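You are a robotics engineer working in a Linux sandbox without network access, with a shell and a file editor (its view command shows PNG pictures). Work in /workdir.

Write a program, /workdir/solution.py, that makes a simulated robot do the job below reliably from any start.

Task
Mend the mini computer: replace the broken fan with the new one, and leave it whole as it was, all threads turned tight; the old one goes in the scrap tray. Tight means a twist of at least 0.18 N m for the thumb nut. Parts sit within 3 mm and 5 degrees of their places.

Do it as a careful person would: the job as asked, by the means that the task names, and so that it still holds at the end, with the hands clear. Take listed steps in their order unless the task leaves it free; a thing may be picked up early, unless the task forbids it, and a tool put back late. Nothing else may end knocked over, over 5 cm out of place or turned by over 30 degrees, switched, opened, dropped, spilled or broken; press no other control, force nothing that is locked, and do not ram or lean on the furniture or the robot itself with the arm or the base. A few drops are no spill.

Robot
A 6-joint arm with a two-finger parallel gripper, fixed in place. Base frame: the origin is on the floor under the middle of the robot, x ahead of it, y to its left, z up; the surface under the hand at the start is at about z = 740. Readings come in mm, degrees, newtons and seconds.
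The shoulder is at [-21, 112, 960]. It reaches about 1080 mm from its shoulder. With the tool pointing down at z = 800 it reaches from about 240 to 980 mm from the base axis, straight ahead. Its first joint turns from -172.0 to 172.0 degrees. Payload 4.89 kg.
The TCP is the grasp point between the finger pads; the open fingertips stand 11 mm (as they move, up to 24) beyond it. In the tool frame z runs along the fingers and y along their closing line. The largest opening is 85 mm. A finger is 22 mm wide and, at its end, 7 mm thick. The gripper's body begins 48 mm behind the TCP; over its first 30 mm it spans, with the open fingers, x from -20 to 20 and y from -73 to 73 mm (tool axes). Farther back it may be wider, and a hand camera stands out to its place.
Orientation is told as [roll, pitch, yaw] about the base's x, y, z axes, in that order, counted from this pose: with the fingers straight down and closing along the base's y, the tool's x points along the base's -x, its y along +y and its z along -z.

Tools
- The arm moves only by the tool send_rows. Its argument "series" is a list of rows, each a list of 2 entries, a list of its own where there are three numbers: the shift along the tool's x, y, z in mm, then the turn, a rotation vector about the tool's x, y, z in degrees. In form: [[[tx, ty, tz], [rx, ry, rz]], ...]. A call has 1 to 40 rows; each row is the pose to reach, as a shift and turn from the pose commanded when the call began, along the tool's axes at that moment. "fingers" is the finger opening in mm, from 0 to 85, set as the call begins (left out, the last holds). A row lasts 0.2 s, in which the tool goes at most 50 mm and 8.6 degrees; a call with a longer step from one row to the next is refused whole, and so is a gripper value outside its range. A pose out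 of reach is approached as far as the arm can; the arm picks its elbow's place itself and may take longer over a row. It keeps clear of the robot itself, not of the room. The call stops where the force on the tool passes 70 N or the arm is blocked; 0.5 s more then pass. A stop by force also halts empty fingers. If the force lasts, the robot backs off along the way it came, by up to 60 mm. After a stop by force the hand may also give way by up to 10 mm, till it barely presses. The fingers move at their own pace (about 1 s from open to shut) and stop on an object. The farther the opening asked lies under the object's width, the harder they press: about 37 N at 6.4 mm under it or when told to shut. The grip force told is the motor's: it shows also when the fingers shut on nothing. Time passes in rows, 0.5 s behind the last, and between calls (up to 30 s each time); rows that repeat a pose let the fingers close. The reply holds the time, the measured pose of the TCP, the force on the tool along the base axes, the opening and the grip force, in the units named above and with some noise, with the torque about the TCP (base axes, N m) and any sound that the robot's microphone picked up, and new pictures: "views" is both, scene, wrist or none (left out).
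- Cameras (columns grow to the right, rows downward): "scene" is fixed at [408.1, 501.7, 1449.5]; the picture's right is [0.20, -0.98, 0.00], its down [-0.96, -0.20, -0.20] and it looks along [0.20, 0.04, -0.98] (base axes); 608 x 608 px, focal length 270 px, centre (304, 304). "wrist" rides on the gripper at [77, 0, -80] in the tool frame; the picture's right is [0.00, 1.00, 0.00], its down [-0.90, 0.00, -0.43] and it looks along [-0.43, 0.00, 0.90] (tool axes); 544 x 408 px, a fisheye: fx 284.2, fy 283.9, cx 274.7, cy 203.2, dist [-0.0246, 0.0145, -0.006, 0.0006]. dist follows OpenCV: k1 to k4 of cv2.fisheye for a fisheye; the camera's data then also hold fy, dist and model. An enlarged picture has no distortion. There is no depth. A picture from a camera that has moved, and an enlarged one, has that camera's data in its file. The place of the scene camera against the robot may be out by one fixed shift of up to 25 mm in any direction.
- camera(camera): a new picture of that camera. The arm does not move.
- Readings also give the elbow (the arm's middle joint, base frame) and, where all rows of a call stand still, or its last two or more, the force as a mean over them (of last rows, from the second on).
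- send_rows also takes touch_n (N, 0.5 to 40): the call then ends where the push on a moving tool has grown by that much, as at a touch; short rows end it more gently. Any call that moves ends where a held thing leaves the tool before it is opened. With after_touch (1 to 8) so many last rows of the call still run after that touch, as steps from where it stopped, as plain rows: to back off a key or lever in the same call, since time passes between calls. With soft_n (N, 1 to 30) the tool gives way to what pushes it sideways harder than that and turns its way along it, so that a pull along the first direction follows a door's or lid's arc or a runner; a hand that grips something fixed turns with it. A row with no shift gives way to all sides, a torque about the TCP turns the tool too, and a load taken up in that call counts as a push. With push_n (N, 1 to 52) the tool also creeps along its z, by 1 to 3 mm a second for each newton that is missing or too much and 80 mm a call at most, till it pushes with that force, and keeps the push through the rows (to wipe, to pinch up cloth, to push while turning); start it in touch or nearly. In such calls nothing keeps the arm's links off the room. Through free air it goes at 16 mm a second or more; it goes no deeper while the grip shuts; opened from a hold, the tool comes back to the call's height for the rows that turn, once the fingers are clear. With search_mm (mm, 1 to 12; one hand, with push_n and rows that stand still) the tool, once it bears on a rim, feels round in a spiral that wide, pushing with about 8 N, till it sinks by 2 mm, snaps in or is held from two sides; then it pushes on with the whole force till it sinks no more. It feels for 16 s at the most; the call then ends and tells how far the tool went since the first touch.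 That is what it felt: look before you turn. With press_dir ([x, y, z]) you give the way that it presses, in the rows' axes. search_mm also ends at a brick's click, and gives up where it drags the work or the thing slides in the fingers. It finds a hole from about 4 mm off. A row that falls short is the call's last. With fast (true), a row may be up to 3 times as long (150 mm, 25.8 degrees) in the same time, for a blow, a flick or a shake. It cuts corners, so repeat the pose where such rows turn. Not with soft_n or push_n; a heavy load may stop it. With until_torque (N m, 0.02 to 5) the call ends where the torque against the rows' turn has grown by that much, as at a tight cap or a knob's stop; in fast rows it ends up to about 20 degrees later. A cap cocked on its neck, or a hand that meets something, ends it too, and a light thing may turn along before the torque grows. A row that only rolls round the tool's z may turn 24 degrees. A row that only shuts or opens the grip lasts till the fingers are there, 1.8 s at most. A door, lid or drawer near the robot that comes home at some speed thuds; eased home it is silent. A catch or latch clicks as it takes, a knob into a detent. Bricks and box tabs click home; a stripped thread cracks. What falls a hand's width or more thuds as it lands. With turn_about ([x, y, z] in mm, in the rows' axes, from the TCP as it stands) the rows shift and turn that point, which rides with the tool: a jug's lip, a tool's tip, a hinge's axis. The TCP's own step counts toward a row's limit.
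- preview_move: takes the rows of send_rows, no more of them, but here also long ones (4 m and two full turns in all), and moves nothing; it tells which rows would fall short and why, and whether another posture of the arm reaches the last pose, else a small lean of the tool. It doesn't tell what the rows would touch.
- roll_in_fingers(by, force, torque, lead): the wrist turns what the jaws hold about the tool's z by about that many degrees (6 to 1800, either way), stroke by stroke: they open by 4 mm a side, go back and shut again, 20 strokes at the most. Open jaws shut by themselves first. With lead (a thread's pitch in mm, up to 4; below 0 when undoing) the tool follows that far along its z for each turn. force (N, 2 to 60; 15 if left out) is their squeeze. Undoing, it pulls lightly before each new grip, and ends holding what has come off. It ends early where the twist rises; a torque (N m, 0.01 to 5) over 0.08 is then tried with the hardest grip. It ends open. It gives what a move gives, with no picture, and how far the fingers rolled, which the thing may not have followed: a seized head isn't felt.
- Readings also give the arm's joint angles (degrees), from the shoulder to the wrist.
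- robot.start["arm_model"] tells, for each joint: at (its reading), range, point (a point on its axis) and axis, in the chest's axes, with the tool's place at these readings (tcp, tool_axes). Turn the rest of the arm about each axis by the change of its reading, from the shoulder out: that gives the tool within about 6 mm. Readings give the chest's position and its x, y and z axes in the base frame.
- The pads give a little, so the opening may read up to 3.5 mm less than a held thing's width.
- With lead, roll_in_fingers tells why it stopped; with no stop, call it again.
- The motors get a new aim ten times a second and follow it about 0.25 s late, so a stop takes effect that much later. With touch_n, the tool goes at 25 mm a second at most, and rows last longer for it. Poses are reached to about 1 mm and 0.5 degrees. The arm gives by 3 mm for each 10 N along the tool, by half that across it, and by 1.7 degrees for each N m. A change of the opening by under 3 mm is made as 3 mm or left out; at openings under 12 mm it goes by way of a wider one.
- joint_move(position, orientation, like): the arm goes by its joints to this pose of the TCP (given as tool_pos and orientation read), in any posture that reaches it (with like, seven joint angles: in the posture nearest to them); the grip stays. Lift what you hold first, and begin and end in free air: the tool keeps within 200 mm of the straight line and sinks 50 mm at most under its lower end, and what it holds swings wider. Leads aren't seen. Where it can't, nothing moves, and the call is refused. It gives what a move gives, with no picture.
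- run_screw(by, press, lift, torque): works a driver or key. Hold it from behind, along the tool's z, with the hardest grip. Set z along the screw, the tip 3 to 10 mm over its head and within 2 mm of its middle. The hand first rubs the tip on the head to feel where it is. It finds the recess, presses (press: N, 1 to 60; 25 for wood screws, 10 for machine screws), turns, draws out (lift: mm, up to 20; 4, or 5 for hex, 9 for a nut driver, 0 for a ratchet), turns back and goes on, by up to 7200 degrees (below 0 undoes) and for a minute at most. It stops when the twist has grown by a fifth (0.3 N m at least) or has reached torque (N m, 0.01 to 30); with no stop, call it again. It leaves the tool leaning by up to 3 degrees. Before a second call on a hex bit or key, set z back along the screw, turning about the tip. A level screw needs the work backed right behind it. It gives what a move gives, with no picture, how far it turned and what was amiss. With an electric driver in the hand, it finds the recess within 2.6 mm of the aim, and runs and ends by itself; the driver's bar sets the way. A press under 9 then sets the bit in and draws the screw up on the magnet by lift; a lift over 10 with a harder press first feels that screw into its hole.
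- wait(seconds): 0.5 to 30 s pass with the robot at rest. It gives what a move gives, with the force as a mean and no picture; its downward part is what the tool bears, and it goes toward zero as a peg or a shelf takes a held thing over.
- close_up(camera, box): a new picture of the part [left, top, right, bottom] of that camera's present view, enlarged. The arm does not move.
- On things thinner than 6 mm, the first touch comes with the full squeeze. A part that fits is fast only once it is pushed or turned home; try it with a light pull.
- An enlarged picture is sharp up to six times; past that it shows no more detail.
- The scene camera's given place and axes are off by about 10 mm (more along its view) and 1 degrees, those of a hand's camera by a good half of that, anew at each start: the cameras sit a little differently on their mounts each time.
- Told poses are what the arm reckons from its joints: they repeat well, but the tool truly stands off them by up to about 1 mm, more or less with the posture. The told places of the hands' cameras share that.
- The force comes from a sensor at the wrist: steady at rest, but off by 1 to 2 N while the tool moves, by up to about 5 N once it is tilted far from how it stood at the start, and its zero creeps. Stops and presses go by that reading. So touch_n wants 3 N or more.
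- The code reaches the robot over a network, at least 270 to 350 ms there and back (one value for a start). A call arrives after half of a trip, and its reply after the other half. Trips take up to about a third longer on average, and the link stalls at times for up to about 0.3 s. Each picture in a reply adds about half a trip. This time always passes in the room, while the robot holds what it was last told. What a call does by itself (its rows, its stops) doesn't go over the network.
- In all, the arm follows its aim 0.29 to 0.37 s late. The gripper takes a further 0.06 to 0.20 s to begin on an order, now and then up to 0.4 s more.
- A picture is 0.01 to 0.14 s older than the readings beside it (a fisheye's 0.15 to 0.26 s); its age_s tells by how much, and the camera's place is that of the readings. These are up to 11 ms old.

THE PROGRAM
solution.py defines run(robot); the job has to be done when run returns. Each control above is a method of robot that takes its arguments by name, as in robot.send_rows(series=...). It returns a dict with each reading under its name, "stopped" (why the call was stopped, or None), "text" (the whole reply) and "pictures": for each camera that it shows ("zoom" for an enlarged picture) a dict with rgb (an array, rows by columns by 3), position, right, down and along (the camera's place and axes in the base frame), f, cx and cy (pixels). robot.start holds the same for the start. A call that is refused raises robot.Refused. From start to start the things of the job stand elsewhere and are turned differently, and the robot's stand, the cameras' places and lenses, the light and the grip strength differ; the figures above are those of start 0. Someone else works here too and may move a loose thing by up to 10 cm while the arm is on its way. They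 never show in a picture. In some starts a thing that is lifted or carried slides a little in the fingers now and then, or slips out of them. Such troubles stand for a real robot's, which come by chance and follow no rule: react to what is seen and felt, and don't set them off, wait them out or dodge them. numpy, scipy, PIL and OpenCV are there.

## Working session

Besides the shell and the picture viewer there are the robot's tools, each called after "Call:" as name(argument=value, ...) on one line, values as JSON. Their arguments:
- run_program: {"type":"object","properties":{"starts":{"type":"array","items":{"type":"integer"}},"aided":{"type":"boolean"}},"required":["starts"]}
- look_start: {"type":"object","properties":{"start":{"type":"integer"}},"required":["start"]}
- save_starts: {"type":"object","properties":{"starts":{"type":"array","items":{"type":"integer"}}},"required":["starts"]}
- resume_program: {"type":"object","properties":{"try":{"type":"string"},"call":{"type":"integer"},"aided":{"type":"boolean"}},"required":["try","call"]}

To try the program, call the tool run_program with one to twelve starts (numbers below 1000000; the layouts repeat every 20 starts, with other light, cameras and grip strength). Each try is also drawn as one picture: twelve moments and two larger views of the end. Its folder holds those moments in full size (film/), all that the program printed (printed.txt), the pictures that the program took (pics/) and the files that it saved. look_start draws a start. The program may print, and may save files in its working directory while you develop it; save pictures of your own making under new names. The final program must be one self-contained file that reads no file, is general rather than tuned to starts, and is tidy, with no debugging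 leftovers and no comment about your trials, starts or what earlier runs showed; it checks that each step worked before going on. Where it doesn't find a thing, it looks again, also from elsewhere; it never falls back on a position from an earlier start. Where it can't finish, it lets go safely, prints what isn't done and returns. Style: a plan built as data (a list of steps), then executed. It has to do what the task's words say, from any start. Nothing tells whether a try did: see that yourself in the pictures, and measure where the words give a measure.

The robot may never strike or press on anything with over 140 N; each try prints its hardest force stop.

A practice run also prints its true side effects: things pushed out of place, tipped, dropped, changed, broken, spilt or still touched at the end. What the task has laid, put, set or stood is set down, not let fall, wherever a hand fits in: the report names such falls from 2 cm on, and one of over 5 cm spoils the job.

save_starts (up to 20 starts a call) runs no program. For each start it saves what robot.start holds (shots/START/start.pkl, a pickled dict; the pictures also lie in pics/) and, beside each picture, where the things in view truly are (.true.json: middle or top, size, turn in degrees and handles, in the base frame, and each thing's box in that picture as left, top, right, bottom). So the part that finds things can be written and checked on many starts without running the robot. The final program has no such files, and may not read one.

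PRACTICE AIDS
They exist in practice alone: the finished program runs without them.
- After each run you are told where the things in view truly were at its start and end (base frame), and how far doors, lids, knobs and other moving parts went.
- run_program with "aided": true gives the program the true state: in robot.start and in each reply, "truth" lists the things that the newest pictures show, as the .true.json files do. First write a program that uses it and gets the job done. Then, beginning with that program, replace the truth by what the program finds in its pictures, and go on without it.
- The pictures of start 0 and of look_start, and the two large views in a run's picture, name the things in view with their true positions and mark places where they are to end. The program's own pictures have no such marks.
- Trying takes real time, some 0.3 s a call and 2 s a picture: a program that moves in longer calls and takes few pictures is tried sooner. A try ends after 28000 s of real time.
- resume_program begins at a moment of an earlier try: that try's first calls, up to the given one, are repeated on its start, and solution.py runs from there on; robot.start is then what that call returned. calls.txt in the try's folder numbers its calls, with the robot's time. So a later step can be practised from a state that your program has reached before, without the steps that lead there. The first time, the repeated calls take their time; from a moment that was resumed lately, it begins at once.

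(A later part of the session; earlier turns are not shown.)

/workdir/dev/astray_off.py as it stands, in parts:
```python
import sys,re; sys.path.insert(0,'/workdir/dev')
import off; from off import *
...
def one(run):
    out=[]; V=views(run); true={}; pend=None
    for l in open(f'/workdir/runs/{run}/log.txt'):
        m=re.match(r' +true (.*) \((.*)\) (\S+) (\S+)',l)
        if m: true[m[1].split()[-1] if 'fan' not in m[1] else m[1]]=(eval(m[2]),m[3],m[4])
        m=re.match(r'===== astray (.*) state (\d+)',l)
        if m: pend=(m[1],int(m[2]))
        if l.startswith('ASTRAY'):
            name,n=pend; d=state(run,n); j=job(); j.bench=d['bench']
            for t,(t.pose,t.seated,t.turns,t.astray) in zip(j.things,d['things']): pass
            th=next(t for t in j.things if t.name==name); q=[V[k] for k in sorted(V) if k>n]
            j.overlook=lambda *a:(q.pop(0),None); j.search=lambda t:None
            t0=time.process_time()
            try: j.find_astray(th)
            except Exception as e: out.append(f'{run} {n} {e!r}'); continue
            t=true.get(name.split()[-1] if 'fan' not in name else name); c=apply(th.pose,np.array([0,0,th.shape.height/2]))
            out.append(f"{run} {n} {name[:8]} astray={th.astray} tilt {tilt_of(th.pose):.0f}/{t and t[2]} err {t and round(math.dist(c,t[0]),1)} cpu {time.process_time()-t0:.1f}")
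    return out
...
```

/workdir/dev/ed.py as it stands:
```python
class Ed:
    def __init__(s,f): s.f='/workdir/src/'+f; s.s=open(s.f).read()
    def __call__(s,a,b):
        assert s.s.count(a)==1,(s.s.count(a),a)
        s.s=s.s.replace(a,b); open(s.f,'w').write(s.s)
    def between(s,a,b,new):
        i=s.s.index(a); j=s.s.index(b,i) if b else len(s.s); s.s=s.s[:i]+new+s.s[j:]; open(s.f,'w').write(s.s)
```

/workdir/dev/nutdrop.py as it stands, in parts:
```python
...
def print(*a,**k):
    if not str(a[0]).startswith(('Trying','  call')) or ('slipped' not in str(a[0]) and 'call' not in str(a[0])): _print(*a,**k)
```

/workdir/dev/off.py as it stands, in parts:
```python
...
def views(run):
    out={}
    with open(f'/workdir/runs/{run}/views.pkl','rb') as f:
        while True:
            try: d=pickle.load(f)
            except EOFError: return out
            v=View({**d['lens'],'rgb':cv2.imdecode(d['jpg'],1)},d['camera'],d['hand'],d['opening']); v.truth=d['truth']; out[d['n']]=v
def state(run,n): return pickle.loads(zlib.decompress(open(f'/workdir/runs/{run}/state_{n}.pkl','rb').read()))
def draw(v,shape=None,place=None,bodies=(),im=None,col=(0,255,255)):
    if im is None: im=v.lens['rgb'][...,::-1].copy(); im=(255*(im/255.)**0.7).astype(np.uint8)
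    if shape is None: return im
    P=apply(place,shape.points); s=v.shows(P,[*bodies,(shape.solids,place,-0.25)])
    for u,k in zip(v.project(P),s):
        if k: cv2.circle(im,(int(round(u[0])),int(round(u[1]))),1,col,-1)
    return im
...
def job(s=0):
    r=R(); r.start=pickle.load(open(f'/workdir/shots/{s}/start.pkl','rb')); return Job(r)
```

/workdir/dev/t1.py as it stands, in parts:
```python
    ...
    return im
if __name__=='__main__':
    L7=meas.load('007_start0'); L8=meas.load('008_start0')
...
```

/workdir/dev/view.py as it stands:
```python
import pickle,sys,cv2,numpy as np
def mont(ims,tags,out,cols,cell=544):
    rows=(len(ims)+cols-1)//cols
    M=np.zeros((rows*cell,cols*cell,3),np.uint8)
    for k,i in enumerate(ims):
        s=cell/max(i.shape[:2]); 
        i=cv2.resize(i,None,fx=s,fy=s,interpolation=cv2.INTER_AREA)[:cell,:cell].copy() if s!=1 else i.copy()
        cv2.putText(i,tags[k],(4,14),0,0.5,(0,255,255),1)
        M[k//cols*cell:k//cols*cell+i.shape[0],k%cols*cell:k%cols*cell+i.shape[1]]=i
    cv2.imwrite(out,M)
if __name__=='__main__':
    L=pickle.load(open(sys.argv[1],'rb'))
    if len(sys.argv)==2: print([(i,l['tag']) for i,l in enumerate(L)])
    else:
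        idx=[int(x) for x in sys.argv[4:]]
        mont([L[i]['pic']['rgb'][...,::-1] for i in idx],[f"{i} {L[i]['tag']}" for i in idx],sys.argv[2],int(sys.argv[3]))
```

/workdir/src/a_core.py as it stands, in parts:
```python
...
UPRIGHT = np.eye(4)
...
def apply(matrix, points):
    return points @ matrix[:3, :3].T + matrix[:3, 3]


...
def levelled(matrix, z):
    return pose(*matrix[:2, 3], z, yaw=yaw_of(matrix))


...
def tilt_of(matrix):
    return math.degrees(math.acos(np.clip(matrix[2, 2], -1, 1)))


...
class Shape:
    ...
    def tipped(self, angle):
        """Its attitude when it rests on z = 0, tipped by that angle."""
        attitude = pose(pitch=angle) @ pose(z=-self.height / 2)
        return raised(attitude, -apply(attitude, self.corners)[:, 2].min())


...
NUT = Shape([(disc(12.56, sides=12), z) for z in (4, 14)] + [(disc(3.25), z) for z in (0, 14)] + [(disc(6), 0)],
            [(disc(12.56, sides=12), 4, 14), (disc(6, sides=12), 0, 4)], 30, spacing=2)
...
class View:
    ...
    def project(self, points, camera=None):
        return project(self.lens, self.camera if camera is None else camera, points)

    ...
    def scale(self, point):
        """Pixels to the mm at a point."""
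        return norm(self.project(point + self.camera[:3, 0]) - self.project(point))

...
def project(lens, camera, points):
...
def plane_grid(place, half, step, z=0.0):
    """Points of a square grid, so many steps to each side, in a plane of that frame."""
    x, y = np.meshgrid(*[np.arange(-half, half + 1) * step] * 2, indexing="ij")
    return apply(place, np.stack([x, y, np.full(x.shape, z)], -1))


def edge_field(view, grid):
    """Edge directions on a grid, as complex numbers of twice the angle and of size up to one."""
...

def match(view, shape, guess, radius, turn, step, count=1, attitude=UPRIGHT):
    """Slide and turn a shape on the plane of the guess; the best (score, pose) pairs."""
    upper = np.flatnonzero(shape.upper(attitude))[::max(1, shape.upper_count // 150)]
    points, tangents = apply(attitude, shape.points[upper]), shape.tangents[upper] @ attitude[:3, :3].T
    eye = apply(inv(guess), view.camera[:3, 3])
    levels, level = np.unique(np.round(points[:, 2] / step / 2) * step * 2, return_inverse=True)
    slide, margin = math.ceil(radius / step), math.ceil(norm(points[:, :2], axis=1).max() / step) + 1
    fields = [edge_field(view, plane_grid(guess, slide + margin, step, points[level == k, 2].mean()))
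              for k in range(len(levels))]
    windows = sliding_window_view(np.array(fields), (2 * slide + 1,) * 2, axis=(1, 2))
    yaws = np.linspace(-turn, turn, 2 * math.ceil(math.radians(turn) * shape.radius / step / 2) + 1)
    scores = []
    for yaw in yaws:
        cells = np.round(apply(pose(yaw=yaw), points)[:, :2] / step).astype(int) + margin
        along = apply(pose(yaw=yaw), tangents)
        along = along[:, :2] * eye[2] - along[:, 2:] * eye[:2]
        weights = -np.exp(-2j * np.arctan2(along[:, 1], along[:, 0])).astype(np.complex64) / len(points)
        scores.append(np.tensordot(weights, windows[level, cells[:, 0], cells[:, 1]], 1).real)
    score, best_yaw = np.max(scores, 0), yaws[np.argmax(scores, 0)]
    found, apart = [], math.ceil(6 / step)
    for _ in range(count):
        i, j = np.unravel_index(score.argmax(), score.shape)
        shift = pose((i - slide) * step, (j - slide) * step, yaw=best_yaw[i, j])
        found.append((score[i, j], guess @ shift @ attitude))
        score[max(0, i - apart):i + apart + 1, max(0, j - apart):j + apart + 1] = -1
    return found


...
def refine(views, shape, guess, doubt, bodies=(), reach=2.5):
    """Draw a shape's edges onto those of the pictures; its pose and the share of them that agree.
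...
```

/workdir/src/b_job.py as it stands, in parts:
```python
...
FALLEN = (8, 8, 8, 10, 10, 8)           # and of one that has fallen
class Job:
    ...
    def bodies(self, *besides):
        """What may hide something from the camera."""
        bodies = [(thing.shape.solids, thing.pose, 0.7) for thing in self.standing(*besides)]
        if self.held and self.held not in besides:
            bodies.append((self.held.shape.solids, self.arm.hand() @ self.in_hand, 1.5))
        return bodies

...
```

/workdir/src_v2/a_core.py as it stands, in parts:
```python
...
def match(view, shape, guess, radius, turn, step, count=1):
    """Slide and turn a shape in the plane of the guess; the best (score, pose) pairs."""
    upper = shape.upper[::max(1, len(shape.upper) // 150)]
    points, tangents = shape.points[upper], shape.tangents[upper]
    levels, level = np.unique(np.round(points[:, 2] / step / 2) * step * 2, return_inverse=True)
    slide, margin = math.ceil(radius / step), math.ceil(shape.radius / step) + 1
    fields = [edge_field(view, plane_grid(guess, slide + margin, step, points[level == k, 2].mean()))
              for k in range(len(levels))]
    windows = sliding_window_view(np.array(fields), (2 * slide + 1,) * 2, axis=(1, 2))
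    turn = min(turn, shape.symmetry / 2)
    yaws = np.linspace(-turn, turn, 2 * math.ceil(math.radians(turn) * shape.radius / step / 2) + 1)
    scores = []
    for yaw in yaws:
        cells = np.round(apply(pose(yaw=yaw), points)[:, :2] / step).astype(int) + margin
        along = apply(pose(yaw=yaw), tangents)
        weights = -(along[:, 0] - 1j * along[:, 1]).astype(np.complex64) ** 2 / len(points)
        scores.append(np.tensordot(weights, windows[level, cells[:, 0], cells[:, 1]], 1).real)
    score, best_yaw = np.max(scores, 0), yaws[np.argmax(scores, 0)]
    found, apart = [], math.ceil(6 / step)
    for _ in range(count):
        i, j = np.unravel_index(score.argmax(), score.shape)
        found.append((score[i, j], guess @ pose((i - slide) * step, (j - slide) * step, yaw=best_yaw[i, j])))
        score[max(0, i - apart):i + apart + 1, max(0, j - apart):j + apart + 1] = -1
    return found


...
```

Call:
run_program(starts=[0,1,2,3,4,5,6,7,8,9,10,11], aided=true)

```text
start 0: the program ran to its end; ended at 951 s after 427 calls; force stops 0; side effects: none; picture: runs/024_start0/film.png
truly, at the start (base frame, mm): new fan middle [576.0, 429.0, 747.0], turned 66.0 degrees; drive caddy middle [638.0, 250.0, 783.0], turned -90.0 degrees; red brace middle [638.0, 250.0, 792.0], turned -90.0 degrees; blue air duct middle [661.0, 250.0, 767.0], turned -90.0 degrees; thumb nut middle [638.0, 318.0, 803.0], turned -90.0 degrees; thumb nut middle [638.0, 182.0, 803.0], turned -90.0 degrees; scrap tray top [708.0, 480.0, 744.0], turned -90.0 degrees; open computer case middle [638.0, 250.0, 772.0], turned -90.0 degrees; scrap tray middle [708.0, 480.0, 755.0], turned -90.0 degrees
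truly, at the end (base frame, mm): new fan middle [576.0, 429.0, 747.0], turned 66.0 degrees; drive caddy middle [636.0, 251.0, 783.0], turned -89.0 degrees; red brace middle [636.0, 251.0, 792.0], turned -90.0 degrees; blue air duct middle [658.0, 251.0, 767.0], turned -89.0 degrees; thumb nut middle [687.0, 295.0, 758.0], turned 177.0 degrees; thumb nut middle [535.0, 166.0, 752.0], turned -94.0 degrees; scrap tray top [708.0, 480.0, 744.0], turned -90.0 degrees; open computer case middle [636.0, 251.0, 772.0], turned -89.0 degrees; scrap tray middle [708.0, 480.0, 755.0], turned -90.0 degrees; mini computer leaflet middle [897.0, 192.0, 873.0], turned -91.0 degrees
from [-100.  -69.   34.] to [-103.  -84.   12.] tilt 90
from [-0. 68. 74.] to [ 0. 68. 69.] tilt 0
from [-16.  68.  83.] to [-74.  72.  17.] tilt 0
Trying to move: the left thumb nut had no room for the fingers round it.
from [-64.  97.  12.] to [-70.  70.  17.] tilt 0
Trying to move: the left thumb nut had no room for the fingers round it.
from [-60.  95.  11.] to [-67.  71.  17.] tilt 0
Trying to move: the left thumb nut had no room for the fingers round it.
from [-92.  81.  11.] to [-72.  71.  17.] tilt 0
Trying to move: the left thumb nut had no room for the fingers round it.
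from [-83.  96.  12.] to [-73.  73.  17.] tilt 0
Trying to move: the left thumb nut had no room for the fingers round it.
from [-62.  47.  11.] to [-63.  54.  17.] tilt 0
from [-14.  69.  72.] to [-73.  58.  17.] tilt 0
Trying to move: the left thumb nut had no room for the fingers round it.
from [-63.  82.  12.] to [-72.  61.  17.] tilt 0
from [ 1. 68. 73.] to [49. 45. 18.] tilt 90

start 1: the program ran to its end; ended at 715 s after 349 calls; force stops 0; side effects: mc case is still touched; picture: runs/024_start1/film.png
truly, at the start (base frame, mm): new fan middle [576.0, 396.0, 747.0], turned -157.0 degrees; drive caddy middle [738.0, 250.0, 783.0], turned -90.0 degrees; red brace middle [738.0, 250.0, 792.0], turned -90.0 degrees; blue air duct middle [761.0, 250.0, 767.0], turned -90.0 degrees; thumb nut middle [738.0, 318.0, 803.0], turned -90.0 degrees; thumb nut middle [738.0, 182.0, 803.0], turned -90.0 degrees; scrap tray top [808.0, 480.0, 744.0], turned -90.0 degrees; open computer case middle [738.0, 250.0, 772.0], turned -90.0 degrees
truly, at the end (base frame, mm): new fan middle [576.0, 396.0, 747.0], turned -157.0 degrees; drive caddy middle [737.0, 250.0, 783.0], turned -89.0 degrees; red brace middle [737.0, 250.0, 792.0], turned -89.0 degrees; blue air duct middle [759.0, 250.0, 767.0], turned -89.0 degrees; thumb nut middle [667.0, 323.0, 757.0], turned 135.0 degrees; thumb nut middle [718.0, 177.0, 758.0], turned -60.0 degrees; scrap tray top [808.0, 480.0, 744.0], turned -90.0 degrees; open computer case middle [737.0, 250.0, 772.0], turned -89.0 degrees; scrap tray middle [808.0, 480.0, 755.0], turned -90.0 degrees; mini computer leaflet middle [992.0, 283.0, 873.0], turned -89.0 degrees
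from [  0. -68.  73.] to [  0. -67.  69.] tilt 0
from [-48. -68.  64.] to [-19. -71.  19.] tilt 146
from [-58.  67.  49.] to [-58.  69.  17.] tilt 0
Trying to move: the left thumb nut had no room for the fingers round it.
from [-48.  93.  11.] to [-57.  72.  17.] tilt 0
Trying to move: the left thumb nut had no room for the fingers round it.
from [-82.  60.  11.] to [-63.  69.  17.] tilt 0
Trying to move: the left thumb nut had no room for the fingers round it.
from [-53.  93.  11.] to [-58.  75.  17.] tilt 0
Trying to move: the left thumb nut had no room for the fingers round it.
from [-84.  63.  11.] to [-72.  72.  17.] tilt 0
Trying to move: the left thumb nut had no room for the fingers round it.
from [-83.  96.  11.] to [-72.  74.  17.] tilt 0
Trying to move: the left thumb nut had no room for the fingers round it.
from [-83.  98.  11.] to [-71.  74.  17.] tilt 0
Trying to move: the left thumb nut had no room for the fingers round it.

start 2: the program ran to its end; ended at 797 s after 349 calls; force stops 0; side effects: none; picture: runs/024_start2/film.png
truly, at the start (base frame, mm): new fan middle [732.0, 200.0, 747.0], turned -163.0 degrees; drive caddy middle [688.0, 350.0, 783.0], turned -90.0 degrees; red brace middle [688.0, 350.0, 792.0], turned -90.0 degrees; blue air duct middle [711.0, 350.0, 767.0], turned -90.0 degrees; thumb nut middle [688.0, 418.0, 803.0], turned -90.0 degrees; thumb nut middle [688.0, 282.0, 803.0], turned -90.0 degrees; scrap tray top [530.0, 556.0, 744.0], turned 34.0 degrees; new display panel middle [678.0, -105.0, 765.0], turned 0.0 degrees
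truly, at the end (base frame, mm): new fan middle [732.0, 200.0, 747.0], turned -163.0 degrees; drive caddy middle [688.0, 350.0, 783.0], turned -90.0 degrees; red brace middle [688.0, 350.0, 792.0], turned -90.0 degrees; blue air duct middle [711.0, 350.0, 767.0], turned -90.0 degrees; thumb nut middle [667.0, 417.0, 790.0], turned 127.0 degrees; thumb nut middle [642.0, 278.0, 757.0], turned -134.0 degrees; scrap tray top [530.0, 556.0, 744.0], turned 34.0 degrees; open computer case middle [688.0, 350.0, 772.0], turned -90.0 degrees; mini computer leaflet middle [909.0, 294.0, 873.0], turned -88.0 degrees; scrap tray middle [530.0, 556.0, 755.0], turned 34.0 degrees
from [-115.  -77.   10.] to [-115.  -78.    7.] tilt 0
from [  1. -68.  73.] to [  0. -69.  69.] tilt 0
from [ -5. -69.  72.] to [-47. -73.  17.] tilt 43
from [-116.   58.   10.] to [-116.   60.    7.] tilt 0
from [-115.    8.   10.] to [-115.    8.    7.] tilt 0
from [-20.  67.  73.] to [-21.  67.  50.] tilt 41

start 3: the program ran to its end; ended at 645 s after 290 calls; force stops 0; side effects: none; picture: runs/024_start3/film.png
truly, at the start (base frame, mm): new fan middle [650.0, 489.0, 747.0], turned 70.0 degrees; drive caddy middle [738.0, 300.0, 783.0], turned -90.0 degrees; red brace middle [738.0, 300.0, 792.0], turned -90.0 degrees; blue air duct middle [761.0, 300.0, 767.0], turned -90.0 degrees; thumb nut middle [738.0, 368.0, 803.0], turned -90.0 degrees; thumb nut middle [738.0, 232.0, 803.0], turned -90.0 degrees; scrap tray top [808.0, 530.0, 744.0], turned -90.0 degrees
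truly, at the end (base frame, mm): new fan middle [650.0, 489.0, 747.0], turned 70.0 degrees; drive caddy middle [738.0, 300.0, 783.0], turned -90.0 degrees; red brace middle [738.0, 300.0, 792.0], turned -90.0 degrees; blue air duct middle [761.0, 300.0, 767.0], turned -90.0 degrees; thumb nut middle [636.0, 363.0, 752.0], turned 92.0 degrees; thumb nut middle [621.0, 222.0, 747.0], turned -135.0 degrees; scrap tray top [808.0, 530.0, 744.0], turned -90.0 degrees; open computer case middle [738.0, 300.0, 772.0], turned -90.0 degrees; scrap tray middle [808.0, 530.0, 755.0], turned -90.0 degrees; mini computer leaflet middle [974.0, 212.0, 873.0], turned -93.0 degrees
from [-115.  -69.   15.] to [-115.  -70.    7.] tilt 0
from [-114.  -91.   11.] to [-115.  -94.    7.] tilt 0
from [-110.  -68.   30.] to [-108.  -71.    7.] tilt 0
from [ -0. -68.  73.] to [  0. -69.  69.] tilt 0
from [-100.   68.   34.] to [-102.   63.   12.] tilt 90

start 4: the program ran to its end; ended at 194 s after 93 calls; force stops 0; side effects: mc nut1 is still touched; picture: runs/024_start4/film.png
truly, at the start (base frame, mm): new fan middle [647.0, 373.0, 747.0], turned 57.0 degrees; drive caddy middle [738.0, 200.0, 783.0], turned -90.0 degrees; red brace middle [738.0, 200.0, 792.0], turned -90.0 degrees; blue air duct middle [761.0, 200.0, 767.0], turned -90.0 degrees; thumb nut middle [738.0, 268.0, 803.0], turned -90.0 degrees; thumb nut middle [738.0, 132.0, 803.0], turned -90.0 degrees; scrap tray top [808.0, 430.0, 744.0], turned -90.0 degrees
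truly, at the end (base frame, mm): new fan middle [647.0, 373.0, 747.0], turned 57.0 degrees; drive caddy middle [738.0, 200.0, 783.0], turned -90.0 degrees; red brace middle [738.0, 200.0, 792.0], turned -90.0 degrees; blue air duct middle [761.0, 200.0, 767.0], turned -90.0 degrees; thumb nut middle [738.0, 268.0, 803.0], turned -90.0 degrees; thumb nut middle [738.0, 132.0, 809.0], turned 159.0 degrees; scrap tray top [808.0, 430.0, 744.0], turned -90.0 degrees; open computer case middle [738.0, 200.0, 772.0], turned -90.0 degrees; mini computer leaflet middle [991.0, 315.0, 873.0], turned -92.0 degrees; scrap tray middle [808.0, 430.0, 755.0], turned -90.0 degrees; new display panel middle [728.0, -255.0, 765.0], turned 0.0 degrees
from [  0. -68.  73.] to [  0. -68.  69.] tilt 0
Cannot move: the hand is caught on something.
Cannot move: the hand is caught on something.

start 5: the program ran to its end; ended at 673 s after 303 calls; force stops 0; side effects: none; picture: runs/024_start5/film.png
truly, at the start (base frame, mm): new fan middle [686.0, 452.0, 747.0], turned -114.0 degrees; drive caddy middle [738.0, 300.0, 783.0], turned -90.0 degrees; red brace middle [738.0, 300.0, 792.0], turned -90.0 degrees; blue air duct middle [761.0, 300.0, 767.0], turned -90.0 degrees; thumb nut middle [738.0, 368.0, 803.0], turned -90.0 degrees; thumb nut middle [738.0, 232.0, 803.0], turned -90.0 degrees; scrap tray top [808.0, 530.0, 744.0], turned -90.0 degrees
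truly, at the end (base frame, mm): new fan middle [686.0, 452.0, 747.0], turned -114.0 degrees; drive caddy middle [738.0, 300.0, 783.0], turned -90.0 degrees; red brace middle [738.0, 300.0, 792.0], turned -90.0 degrees; blue air duct middle [761.0, 300.0, 767.0], turned -90.0 degrees; thumb nut middle [682.0, 330.0, 757.0], turned -131.0 degrees; thumb nut middle [687.0, 249.0, 757.0], turned 10.0 degrees; scrap tray top [808.0, 530.0, 744.0], turned -90.0 degrees; open computer case middle [738.0, 300.0, 772.0], turned -90.0 degrees; scrap tray middle [808.0, 530.0, 755.0], turned -90.0 degrees; mini computer leaflet middle [986.0, 331.0, 873.0], turned -93.0 degrees
from [ -0. -69.  73.] to [  0. -68.  69.] tilt 0
from [-39. -68.  65.] to [-51. -51.  17.] tilt 180
from [-115.   28.   10.] to [-114.   30.    7.] tilt 0
from [-0. 68. 74.] to [ 1. 68. 69.] tilt 0
from [-57.  68.  52.] to [-55.  30.  17.] tilt 180

start 6: the program ran to its end; ended at 192 s after 96 calls; force stops 0; side effects: mc nut1 is still touched; picture: runs/024_start6/film.png
truly, at the start (base frame, mm): new fan middle [536.0, 475.0, 747.0], turned 120.0 degrees; drive caddy middle [688.0, 300.0, 783.0], turned -90.0 degrees; red brace middle [688.0, 300.0, 792.0], turned -90.0 degrees; blue air duct middle [711.0, 300.0, 767.0], turned -90.0 degrees; thumb nut middle [688.0, 368.0, 803.0], turned -90.0 degrees; thumb nut middle [688.0, 232.0, 803.0], turned -90.0 degrees; scrap tray top [658.0, 555.0, 744.0], turned -99.0 degrees; open computer case middle [688.0, 300.0, 772.0], turned -90.0 degrees; mini computer leaflet middle [902.0, 183.0, 873.0], turned -89.0 degrees
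truly, at the end (base frame, mm): new fan middle [536.0, 475.0, 747.0], turned 120.0 degrees; drive caddy middle [688.0, 300.0, 783.0], turned -90.0 degrees; red brace middle [688.0, 300.0, 792.0], turned -90.0 degrees; blue air duct middle [711.0, 300.0, 767.0], turned -90.0 degrees; thumb nut middle [688.0, 368.0, 803.0], turned -90.0 degrees; thumb nut middle [688.0, 232.0, 809.0], turned 169.0 degrees; scrap tray top [658.0, 555.0, 744.0], turned -99.0 degrees; open computer case middle [688.0, 300.0, 772.0], turned -90.0 degrees; mini computer leaflet middle [902.0, 183.0, 873.0], turned -89.0 degrees; scrap tray middle [658.0, 555.0, 755.0], turned -99.0 degrees; new display panel middle [678.0, -155.0, 765.0], turned 0.0 degrees
from [ -0. -68.  73.] to [  0. -68.  69.] tilt 0
Cannot move: the hand is caught on something.
Cannot move: the hand is caught on something.

start 7: the program ran to its end; ended at 1174 s after 575 calls; force stops 0; side effects: mc nut0 is still touched; picture: runs/024_start7/film.png
truly, at the start (base frame, mm): new fan middle [547.0, 501.0, 747.0], turned 105.0 degrees; drive caddy middle [638.0, 250.0, 783.0], turned -90.0 degrees; red brace middle [638.0, 250.0, 792.0], turned -90.0 degrees; blue air duct middle [661.0, 250.0, 767.0], turned -90.0 degrees; thumb nut middle [638.0, 318.0, 803.0], turned -90.0 degrees; thumb nut middle [638.0, 182.0, 803.0], turned -90.0 degrees; scrap tray top [708.0, 480.0, 744.0], turned -90.0 degrees; new display panel middle [628.0, -205.0, 765.0], turned 0.0 degrees
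truly, at the end (base frame, mm): new fan middle [547.0, 501.0, 747.0], turned 105.0 degrees; drive caddy middle [632.0, 251.0, 783.0], turned -88.0 degrees; red brace middle [632.0, 251.0, 792.0], turned -88.0 degrees; blue air duct middle [655.0, 251.0, 767.0], turned -88.0 degrees; thumb nut middle [567.0, 319.0, 757.0], turned -133.0 degrees; thumb nut middle [558.0, 181.0, 761.0], turned -27.0 degrees; scrap tray top [708.0, 480.0, 744.0], turned -90.0 degrees; open computer case middle [632.0, 251.0, 772.0], turned -88.0 degrees; scrap tray middle [708.0, 480.0, 755.0], turned -90.0 degrees; mini computer leaflet middle [896.0, 270.0, 873.0], turned -89.0 degrees
from [  1. -68.  73.] to [  0. -68.  69.] tilt 0
from [  1. -68.  74.] to [  0. -68.  69.] tilt 0
from [ -0. -68.  73.] to [  0. -68.  69.] tilt 0
from [-76. -68.  33.] to [-77. -67.  21.] tilt 43
from [ 0. 67. 73.] to [ 0. 68. 69.] tilt 0
from [-115.   48.   10.] to [-116.   48.    7.] tilt 0
from [-116. -119.   11.] to [-115. -119.    7.] tilt 0
from [-58.  68.  49.] to [-58.  68.  17.] tilt 0
Trying to move: the left thumb nut had no room for the fingers round it.
from [-83.  78.  12.] to [-71.  71.  17.] tilt 0
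Trying to move: the left thumb nut had no room for the fingers round it.
from [-61.  95.  11.] to [-69.  73.  17.] tilt 0
Trying to move: the left thumb nut had no room for the fingers round it.
from [-59.  48.  11.] to [-69.  74.  17.] tilt 0
Trying to move: the left thumb nut had no room for the fingers round it.
from [-94.  64.  11.] to [-77.  70.  17.] tilt 0
Trying to move: the left thumb nut had no room for the fingers round it.
from [-67.  95.  12.] to [-75.  72.  17.] tilt 0
Trying to move: the left thumb nut had no room for the fingers round it.
from [-50.  82.  12.] to [-71.  71.  17.] tilt 0
Trying to move: the left thumb nut had no room for the fingers round it.

start 8: the program ran to its end; ended at 524 s after 228 calls; force stops 0; side effects: none; picture: runs/024_start8/film.png
truly, at the start (base frame, mm): new fan middle [524.0, 338.0, 747.0], turned -100.0 degrees; drive caddy middle [638.0, 200.0, 783.0], turned -90.0 degrees; red brace middle [638.0, 200.0, 792.0], turned -90.0 degrees; blue air duct middle [661.0, 200.0, 767.0], turned -90.0 degrees; thumb nut middle [638.0, 268.0, 803.0], turned -90.0 degrees; thumb nut middle [638.0, 132.0, 803.0], turned -90.0 degrees; scrap tray top [708.0, 430.0, 744.0], turned -90.0 degrees; scrap tray middle [708.0, 430.0, 755.0], turned -90.0 degrees; open computer case middle [638.0, 200.0, 772.0], turned -90.0 degrees
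truly, at the end (base frame, mm): new fan middle [524.0, 338.0, 747.0], turned -100.0 degrees; drive caddy middle [638.0, 200.0, 783.0], turned -90.0 degrees; red brace middle [638.0, 200.0, 792.0], turned -90.0 degrees; blue air duct middle [661.0, 200.0, 767.0], turned -90.0 degrees; thumb nut middle [519.0, 118.0, 751.0], turned -63.0 degrees; thumb nut middle [537.0, 132.0, 752.0], turned 87.0 degrees; scrap tray top [708.0, 430.0, 744.0], turned -90.0 degrees; open computer case middle [638.0, 200.0, 772.0], turned -90.0 degrees; mini computer leaflet middle [892.0, 203.0, 873.0], turned -90.0 degrees; new display panel middle [628.0, -255.0, 765.0], turned 0.0 degrees; scrap tray middle [708.0, 430.0, 755.0], turned -90.0 degrees
from [-100.  -68.   34.] to [-102.  -68.   12.] tilt 90
from [-115.  -40.   24.] to [-115.  -40.    7.] tilt 0
from [-115.  -26.   23.] to [-115.  -26.    7.] tilt 0
from [-115.  -85.   27.] to [-119.  -82.   11.] tilt 51

start 9: the program ran to its end; ended at 512 s after 232 calls; force stops 0; side effects: none; picture: runs/024_start9/film.png
truly, at the start (base frame, mm): new fan middle [559.0, 450.0, 747.0], turned -140.0 degrees; drive caddy middle [638.0, 300.0, 783.0], turned -90.0 degrees; red brace middle [638.0, 300.0, 792.0], turned -90.0 degrees; blue air duct middle [661.0, 300.0, 767.0], turned -90.0 degrees; thumb nut middle [638.0, 368.0, 803.0], turned -90.0 degrees; thumb nut middle [638.0, 232.0, 803.0], turned -90.0 degrees; scrap tray top [708.0, 530.0, 744.0], turned -90.0 degrees
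truly, at the end (base frame, mm): new fan middle [559.0, 450.0, 747.0], turned -140.0 degrees; drive caddy middle [638.0, 300.0, 783.0], turned -90.0 degrees; red brace middle [638.0, 300.0, 792.0], turned -90.0 degrees; blue air duct middle [661.0, 300.0, 767.0], turned -90.0 degrees; thumb nut middle [524.0, 249.0, 751.0], turned 142.0 degrees; thumb nut middle [512.0, 232.0, 747.0], turned 136.0 degrees; scrap tray top [708.0, 530.0, 744.0], turned -90.0 degrees; open computer case middle [638.0, 300.0, 772.0], turned -90.0 degrees; mini computer leaflet middle [880.0, 226.0, 873.0], turned -86.0 degrees; scrap tray middle [708.0, 530.0, 755.0], turned -90.0 degrees; new display panel middle [628.0, -155.0, 765.0], turned 0.0 degrees
from [  0. -69.  73.] to [  0. -68.  69.] tilt 0
from [-25. -69.  69.] to [-24. -69.  47.] tilt 0
from [-102.  -69.   34.] to [-126.  -68.    7.] tilt 180
from [-117.  -55.   22.] to [-114.  -51.   11.] tilt 50

start 10: the program ran to its end; ended at 438 s after 203 calls; force stops 0; side effects: none; picture: runs/024_start10/film.png
truly, at the start (base frame, mm): new fan middle [547.0, 451.0, 747.0], turned -69.0 degrees; drive caddy middle [638.0, 250.0, 783.0], turned -90.0 degrees; red brace middle [638.0, 250.0, 792.0], turned -90.0 degrees; blue air duct middle [661.0, 250.0, 767.0], turned -90.0 degrees; thumb nut middle [638.0, 318.0, 803.0], turned -90.0 degrees; thumb nut middle [638.0, 182.0, 803.0], turned -90.0 degrees; scrap tray top [708.0, 480.0, 744.0], turned -90.0 degrees; open computer case middle [638.0, 250.0, 772.0], turned -90.0 degrees
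truly, at the end (base frame, mm): new fan middle [547.0, 451.0, 747.0], turned -69.0 degrees; drive caddy middle [638.0, 250.0, 783.0], turned -90.0 degrees; red brace middle [638.0, 250.0, 792.0], turned -90.0 degrees; blue air duct middle [661.0, 250.0, 767.0], turned -90.0 degrees; thumb nut middle [593.0, 319.0, 755.0], turned 109.0 degrees; thumb nut middle [585.0, 182.0, 757.0], turned 156.0 degrees; scrap tray top [708.0, 480.0, 744.0], turned -90.0 degrees; open computer case middle [638.0, 250.0, 772.0], turned -90.0 degrees; scrap tray middle [708.0, 480.0, 755.0], turned -90.0 degrees; mini computer leaflet middle [870.0, 177.0, 873.0], turned -84.0 degrees
from [-57. -68.  31.] to [-57. -67.  17.] tilt 0
Trying to move: the right thumb nut had no room for the fingers round it.
from [-82. -58.  12.] to [-68. -61.  17.] tilt 0
from [-29. -68.  65.] to [-53. -67.  17.] tilt 180
from [-48.  69.  44.] to [-45.  69.  15.] tilt 34

start 11: the program ran to its end; ended at 655 s after 274 calls; force stops 0; side effects: none; picture: runs/024_start11/film.png
truly, at the start (base frame, mm): new fan middle [560.0, 406.0, 747.0], turned 36.0 degrees; drive caddy middle [688.0, 200.0, 783.0], turned -90.0 degrees; red brace middle [688.0, 200.0, 792.0], turned -90.0 degrees; blue air duct middle [711.0, 200.0, 767.0], turned -90.0 degrees; thumb nut middle [688.0, 268.0, 803.0], turned -90.0 degrees; thumb nut middle [688.0, 132.0, 803.0], turned -90.0 degrees; scrap tray top [758.0, 430.0, 744.0], turned -90.0 degrees; open computer case middle [688.0, 200.0, 772.0], turned -90.0 degrees
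truly, at the end (base frame, mm): new fan middle [560.0, 406.0, 747.0], turned 36.0 degrees; drive caddy middle [688.0, 200.0, 783.0], turned -90.0 degrees; red brace middle [688.0, 200.0, 792.0], turned -90.0 degrees; blue air duct middle [711.0, 200.0, 767.0], turned -90.0 degrees; thumb nut middle [611.0, 71.0, 747.0], turned 45.0 degrees; thumb nut middle [649.0, 133.0, 758.0], turned 91.0 degrees; scrap tray top [758.0, 430.0, 744.0], turned -90.0 degrees; open computer case middle [688.0, 200.0, 772.0], turned -90.0 degrees; new display panel middle [678.0, -255.0, 765.0], turned 0.0 degrees; mini computer leaflet middle [932.0, 277.0, 873.0], turned -93.0 degrees; scrap tray middle [758.0, 430.0, 755.0], turned -90.0 degrees
from [-37. -68.  47.] to [-38. -68.  18.] tilt 90
from [-114.  -45.   10.] to [-113.  -46.    7.] tilt 0
from [-114.  -85.   11.] to [-115.  -87.    7.] tilt 0
from [-115.   43.   10.] to [-114.   43.    7.] tilt 0
```

```bash
cd /workdir && cat > dev/nutset.py <<'EOF'
import sys,re; sys.path.insert(0,'/workdir/dev')
from off import *
def samples(prefix='024'):
    for run in sorted(glob.glob(f'/workdir/runs/{prefix}_start*')):
        run=run.split('/')[-1]; V=None; dropped=False
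        for l in open(f'/workdir/runs/{run}/log.txt'):
            if l.startswith('DROP'): dropped=True
            m=re.match(r'===== astray (.*) state (\d+)',l)
            if m: name,n=m[1],int(m[2])
            if l.startswith('NUT {') and dropped:
                dropped=False; V=V or views(run); t=eval(l[4:]); d=state(run,n); j=job(); j.bench=d['bench']
                for x,(x.pose,x.seated,x.turns,x.astray) in zip(j.things,d['things']): pass
                th=next(x for x in j.things if x.name==name); q=[V[k] for k in sorted(V) if k>n][:8]
                yield run,n,j,th,q,t
if __name__=='__main__':
    ims=[]
    for run,n,j,th,q,t in samples():
        if t['tilt']>12:
            for v in (q[1],q[3],q[5]):
                u=v.project(np.array(t['centre'])); im=draw(v); s=int(v.scale(np.array(t['centre']))*30)
                im=cv2.getRectSubPix(im,(2*s,2*s),tuple(map(float,u))); im=cv2.resize(im,(170,170)); cv2.putText(im,f"{run[9:]} {t['tilt']}",(2,12),0,.45,(0,255,255)); ims.append(im)
    print(len(ims),q[1].image.shape,q[1].scale(np.array(t['centre'])))
    while len(ims)%9: ims.append(ims[0]*0)
    cv2.imwrite('/tmp/m.png',np.vstack([np.hstack(ims[i:i+9]) for i in range(0,len(ims),9)]))
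EOF
python3 dev/nutset.py
```

```text
48 (544, 544, 3) 3.8015953033156507
```

View /tmp/m.png

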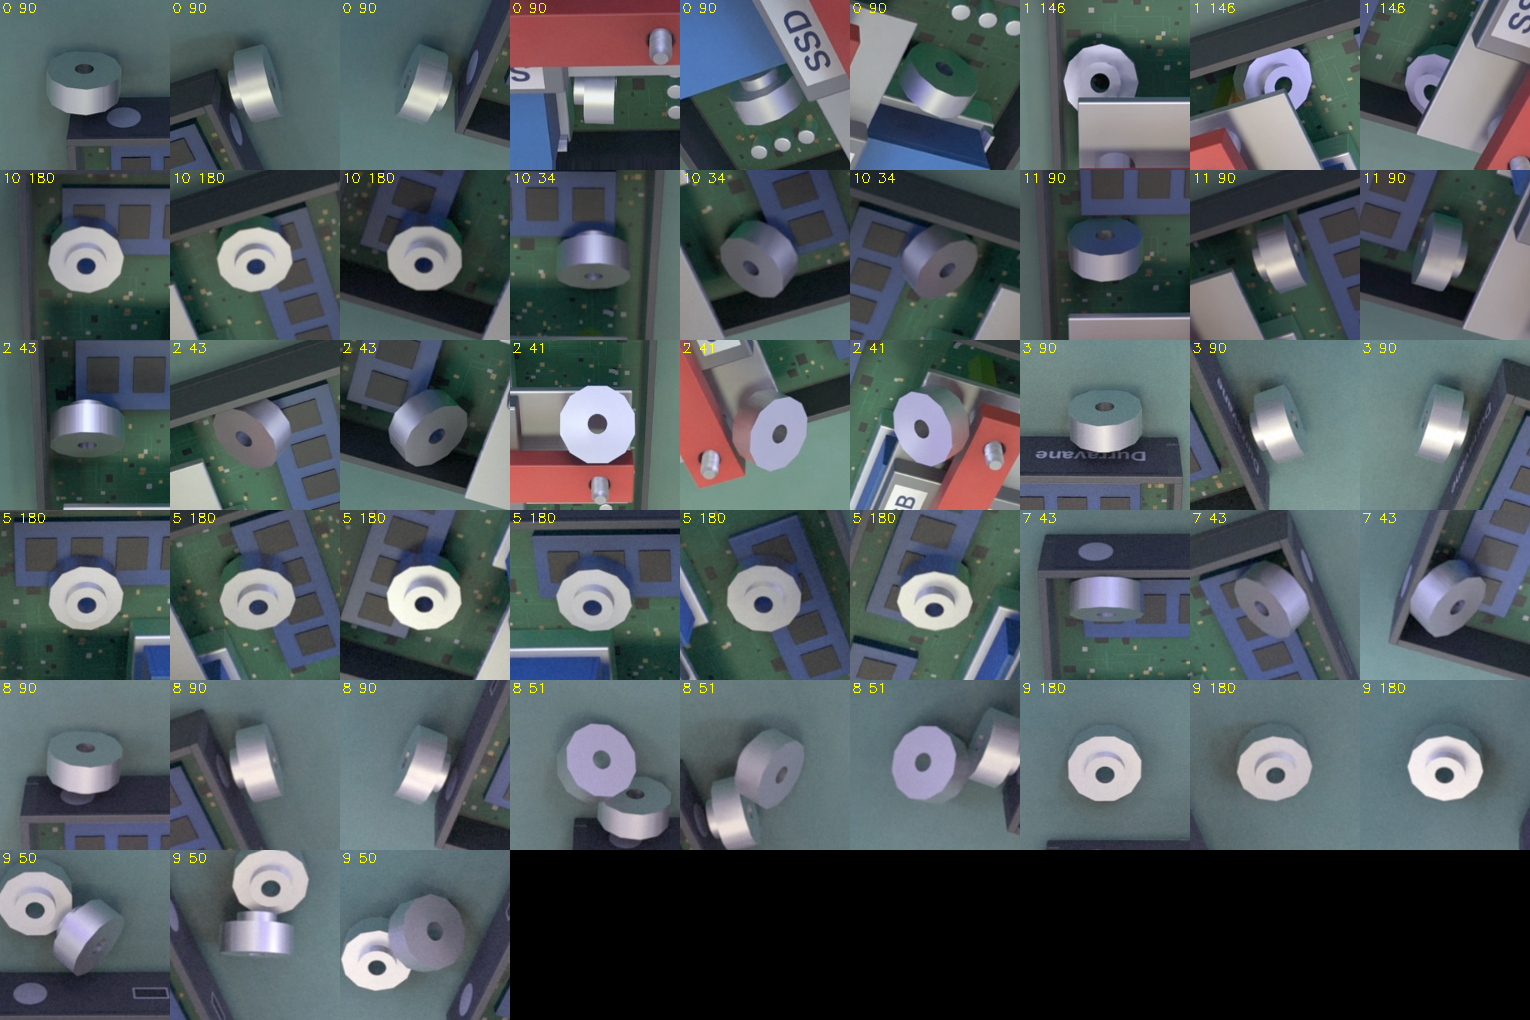

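```bash
cd /workdir && cat > /tmp/e5.py <<'EOF'
import sys; sys.path.insert(0,'/workdir/dev')
from ed import Ed
e=Ed('a_core.py')
e('''        scores.append(np.tensordot(''','''        if attitude is not UPRIGHT:
            weights -= weights.mean()       # or a disc that is seen edge on would suit any two straight edges
        scores.append(np.tensordot(''')
EOF
python3 /tmp/e5.py; cat > /tmp/t.py <<'EOF'
import sys; sys.path.insert(0,'/workdir/dev')
from nutset import *
from multiprocessing import Pool
cv2.setNumThreads(1)
S=list(samples())
def one(i):
    run,n,j,th,q,t=S[i]; last=th.pose; bodies=j.bodies(th); c=np.array(t['centre'])
    t0=time.process_time(); vs=[q[1],q[3],q[5]]
    M=[(*match(v,NUT,levelled(last,z),60,180 if a%180 else 15,1.3,attitude=NUT.tipped(a))[0],a,z) for v in vs for z in np.arange(j.bench,last[2,3]+1,14) for a in range(0,181,30)]
    M.sort(key=lambda p:-p[0]); t1=time.process_time(); R=[]
    for k,(s,p,a,z) in enumerate(M[:40]):
        for r in (8,3): p,ag=refine(vs,NUT,p,FALLEN,bodies,r)
        R.append((round(ag,2),k,round(math.dist(apply(p,np.array([0,0,7])),c),1),round(tilt_of(p))))
    good=[r for r in R if r[2]<3 and abs(r[3]-t['tilt'])<10]; bad=[r for r in R if r not in good]
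    return f"{run[9:]} {n} tilt {t['tilt']} z{c[2]-740:.0f} good {max(good,default=None)} n{len(good)} first {good[0][1] if good else None} bad {max(bad,default=None)} cpu {t1-t0:.0f}+{time.process_time()-t1:.0f}".replace('np.float64','')
idx=[i for i,s in enumerate(S) if s[5]['tilt']>12 or i%4==0]
for o in Pool(2).imap(one,idx): print(o,flush=True)
EOF
OMP_NUM_THREADS=1 OPENBLAS_NUM_THREADS=1 timeout 570 python3 /tmp/t.py
```

```text
0 68 tilt 90 z12 good ((0.82), 35, 0.6, 90) n1 first 35 bad ((0.31), 3, 38.4, 128) cpu 1+4
0 411 tilt 90 z18 good None n0 first None bad ((0.33), 4, 6.0, 167) cpu 3+1
1 110 tilt 146 z19 good ((0.65), 5, 1.9, 147) n2 first 1 bad ((0.63), 17, 4.7, 34) cpu 2+3
10 67 tilt 0 z17 good ((0.79), 15, 0.8, 1) n4 first 3 bad ((0.45), 20, 4.6, 179) cpu 1+4
10 137 tilt 180 z17 good ((0.54), 6, 0.5, 179) n3 first 3 bad ((0.47), 2, 3.8, 2) cpu 2+4
10 188 tilt 34 z15 good ((0.83), 14, 1.0, 34) n3 first 1 bad ((0.32), 36, 1.3, 128) cpu 2+3
11 66 tilt 90 z18 good None n0 first None bad ((0.3), 2, 69.0, 111) cpu 2+4
11 123 tilt 0 z7 good ((0.86), 5, 1.1, 1) n6 first 0 bad ((0.47), 11, 4.2, 180) cpu 0+2
2 138 tilt 0 z69 good None n0 first None bad ((0.31), 18, 59.3, 64) cpu 3+4
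2 187 tilt 43 z17 good None n0 first None bad ((0.31), 16, 11.4, 105) cpu 3+2
2 334 tilt 41 z50 good ((0.86), 10, 1.1, 40) n4 first 0 bad ((0.51), 21, 4.6, 140) cpu 3+3
3 204 tilt 0 z69 good None n0 first None bad ((0.54), 33, 4.6, 180) cpu 3+4
3 275 tilt 90 z12 good None n0 first None bad ((0.34), 9, 4.4, 147) cpu 1+4
5 139 tilt 180 z17 good ((0.63), 5, 0.3, 179) n3 first 0 bad ((0.31), 31, 17.9, 5) cpu 2+4
5 288 tilt 180 z17 good ((0.71), 9, 0.4, 179) n3 first 1 bad ((0.58), 19, 3.6, 1) cpu 2+4
6 64 tilt 0 z69 good None n0 first None bad ((0.32), 6, 12.1, 4) cpu 3+3
7 209 tilt 43 z21 good ((0.26), 36, 2.2, 50) n1 first 36 bad ((0.38), 10, 12.9, 52) cpu 1+4
7 406 tilt 0 z17 good ((0.93), 16, 0.8, 1) n4 first 4 bad ((0.5), 31, 4.8, 179) cpu 2+4
8 63 tilt 90 z12 good None n0 first None bad ((0.32), 28, 4.8, 29) cpu 1+4
8 213 tilt 51 z11 good ((0.91), 8, 0.9, 50) n6 first 0 bad ((0.5), 24, 4.8, 130) cpu 1+4
9 165 tilt 180 z7 good ((0.75), 2, 0.4, 180) n3 first 0 bad ((0.69), 12, 4.2, 1) cpu 1+4
9 217 tilt 50 z11 good None n0 first None bad ((0.33), 21, 21.1, 52) cpu 1+3
```

```bash
cd /workdir && cat > /tmp/e6.py <<'EOF'
import sys,re; sys.path.insert(0,'/workdir/dev')
from ed import Ed
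e=Ed('a_core.py')
e('''    eye = apply(inv(guess), view.camera[:3, 3])
''','')
e('''        along = along[:, :2] * eye[2] - along[:, 2:] * eye[:2]
        weights = -np.exp(-2j * np.arctan2(along[:, 1], along[:, 0])).astype(np.complex64) / len(points)
''','''        weights = -(along[:, 0] - 1j * along[:, 1]).astype(np.complex64) ** 2 / len(points)
''')
e('def match(view, shape,','def match(views, shape,')
e('''    fields = [edge_field(view, plane_grid(guess, slide + margin, step, points[level == k, 2].mean()))
              for k in range(len(levels))]
''','''    grids = [plane_grid(guess, slide + margin, step, points[level == k, 2].mean()) for k in range(len(levels))]
    fields = [np.mean([edge_field(view, grid) for view in views], 0) for grid in grids]
''')
e=Ed('b_job.py'); e.s=e.s.replace('match(view,','match([view],'); open(e.f,'w').write(e.s)
EOF
python3 /tmp/e6.py; cat > /tmp/t.py <<'EOF'
import sys; sys.path.insert(0,'/workdir/dev')
from nutset import *
from multiprocessing import Pool
cv2.setNumThreads(1)
S=list(samples())
def one(i):
    run,n,j,th,q,t=S[i]; last=th.pose; bodies=j.bodies(th); c=np.array(t['centre'])
    t0=time.process_time(); vs=[q[1],q[3],q[5]]
    M=[(*match(vs,NUT,levelled(last,z),60,180 if a%180 else 15,1.3,attitude=NUT.tipped(a))[0],a,z) for z in np.arange(j.bench,last[2,3]+1,3) for a in range(0,181,30)]
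    M.sort(key=lambda p:-p[0]); t1=time.process_time(); R=[]
    for k,(s,p,a,z) in enumerate(M[:30]):
        for r in (4,2): p,ag=refine(vs,NUT,p,FALLEN,bodies,r)
        R.append((round(ag,2),k,round(math.dist(apply(p,np.array([0,0,7])),c),1),round(tilt_of(p))))
    good=[r for r in R if r[2]<3 and abs(r[3]-t['tilt'])<10]; bad=[r for r in R if r not in good]
    return f"{run[9:]} {n} tilt {t['tilt']} z{c[2]-740:.0f} good {max(good,default=None)} n{len(good)} first {good[0][1] if good else None} bad {max(bad,default=None)} cpu {t1-t0:.0f}+{time.process_time()-t1:.0f}".replace('np.float64','')
idx=[i for i,s in enumerate(S) if s[5]['tilt']>12 or i%4==0]
for o in Pool(2).imap(one,idx): print(o,flush=True)
EOF
OMP_NUM_THREADS=1 OPENBLAS_NUM_THREADS=1 timeout 570 python3 /tmp/t.py
```

```text
0 68 tilt 90 z12 good None n0 first None bad ((0.32), 6, 3.2, 138) cpu 3+3
0 411 tilt 90 z18 good None n0 first None bad ((0.47), 28, 35.9, 2) cpu 7+2
1 110 tilt 146 z19 good ((0.65), 20, 1.9, 146) n4 first 0 bad ((0.62), 13, 4.7, 34) cpu 5+2
10 67 tilt 0 z17 good ((0.79), 13, 0.8, 1) n8 first 0 bad ((0.45), 19, 4.6, 179) cpu 3+3
10 137 tilt 180 z17 good ((0.55), 9, 0.5, 179) n6 first 0 bad ((0.48), 15, 3.8, 1) cpu 5+3
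10 188 tilt 34 z15 good ((0.82), 17, 1.0, 34) n3 first 2 bad ((0.4), 18, 60.5, 152) cpu 4+2
11 66 tilt 90 z18 good None n0 first None bad ((0.43), 17, 53.8, 162) cpu 4+2
11 123 tilt 0 z7 good ((0.87), 5, 1.1, 1) n4 first 0 bad ((0.47), 9, 4.2, 180) cpu 1+3
2 138 tilt 0 z69 good ((0.81), 6, 0.8, 0) n4 first 0 bad ((0.48), 13, 4.7, 179) cpu 5+2
2 187 tilt 43 z17 good ((0.91), 13, 0.9, 43) n1 first 13 bad ((0.44), 27, 60.4, 17) cpu 5+2
2 334 tilt 41 z50 good ((0.86), 1, 1.1, 40) n3 first 0 bad ((0.51), 14, 4.6, 140) cpu 5+2
3 204 tilt 0 z69 good ((0.92), 12, 0.7, 0) n7 first 0 bad ((0.54), 19, 4.6, 180) cpu 5+2
3 275 tilt 90 z12 good None n0 first None bad ((0.37), 1, 2.5, 168) cpu 3+2
5 139 tilt 180 z17 good ((0.63), 10, 0.3, 179) n6 first 0 bad ((0.54), 17, 3.9, 1) cpu 5+2
5 288 tilt 180 z17 good ((0.71), 8, 0.4, 179) n6 first 0 bad ((0.63), 10, 3.6, 1) cpu 4+2
6 64 tilt 0 z69 good ((0.73), 3, 0.5, 1) n5 first 0 bad ((0.45), 10, 51.8, 168) cpu 5+2
7 209 tilt 43 z21 good ((0.87), 24, 0.4, 42) n1 first 24 bad ((0.34), 14, 5.9, 15) cpu 3+3
7 406 tilt 0 z17 good ((0.93), 10, 0.8, 1) n7 first 0 bad ((0.49), 22, 4.8, 179) cpu 4+2
8 63 tilt 90 z12 good None n0 first None bad ((0.32), 0, 1.3, 172) cpu 3+3
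8 213 tilt 51 z11 good ((0.92), 1, 0.9, 50) n7 first 1 bad ((0.49), 8, 4.8, 130) cpu 2+2
9 165 tilt 180 z7 good ((0.76), 2, 0.4, 180) n2 first 0 bad ((0.7), 1, 4.2, 1) cpu 3+3
9 217 tilt 50 z11 good None n0 first None bad ((0.28), 16, 19.0, 176) cpu 2+2
```

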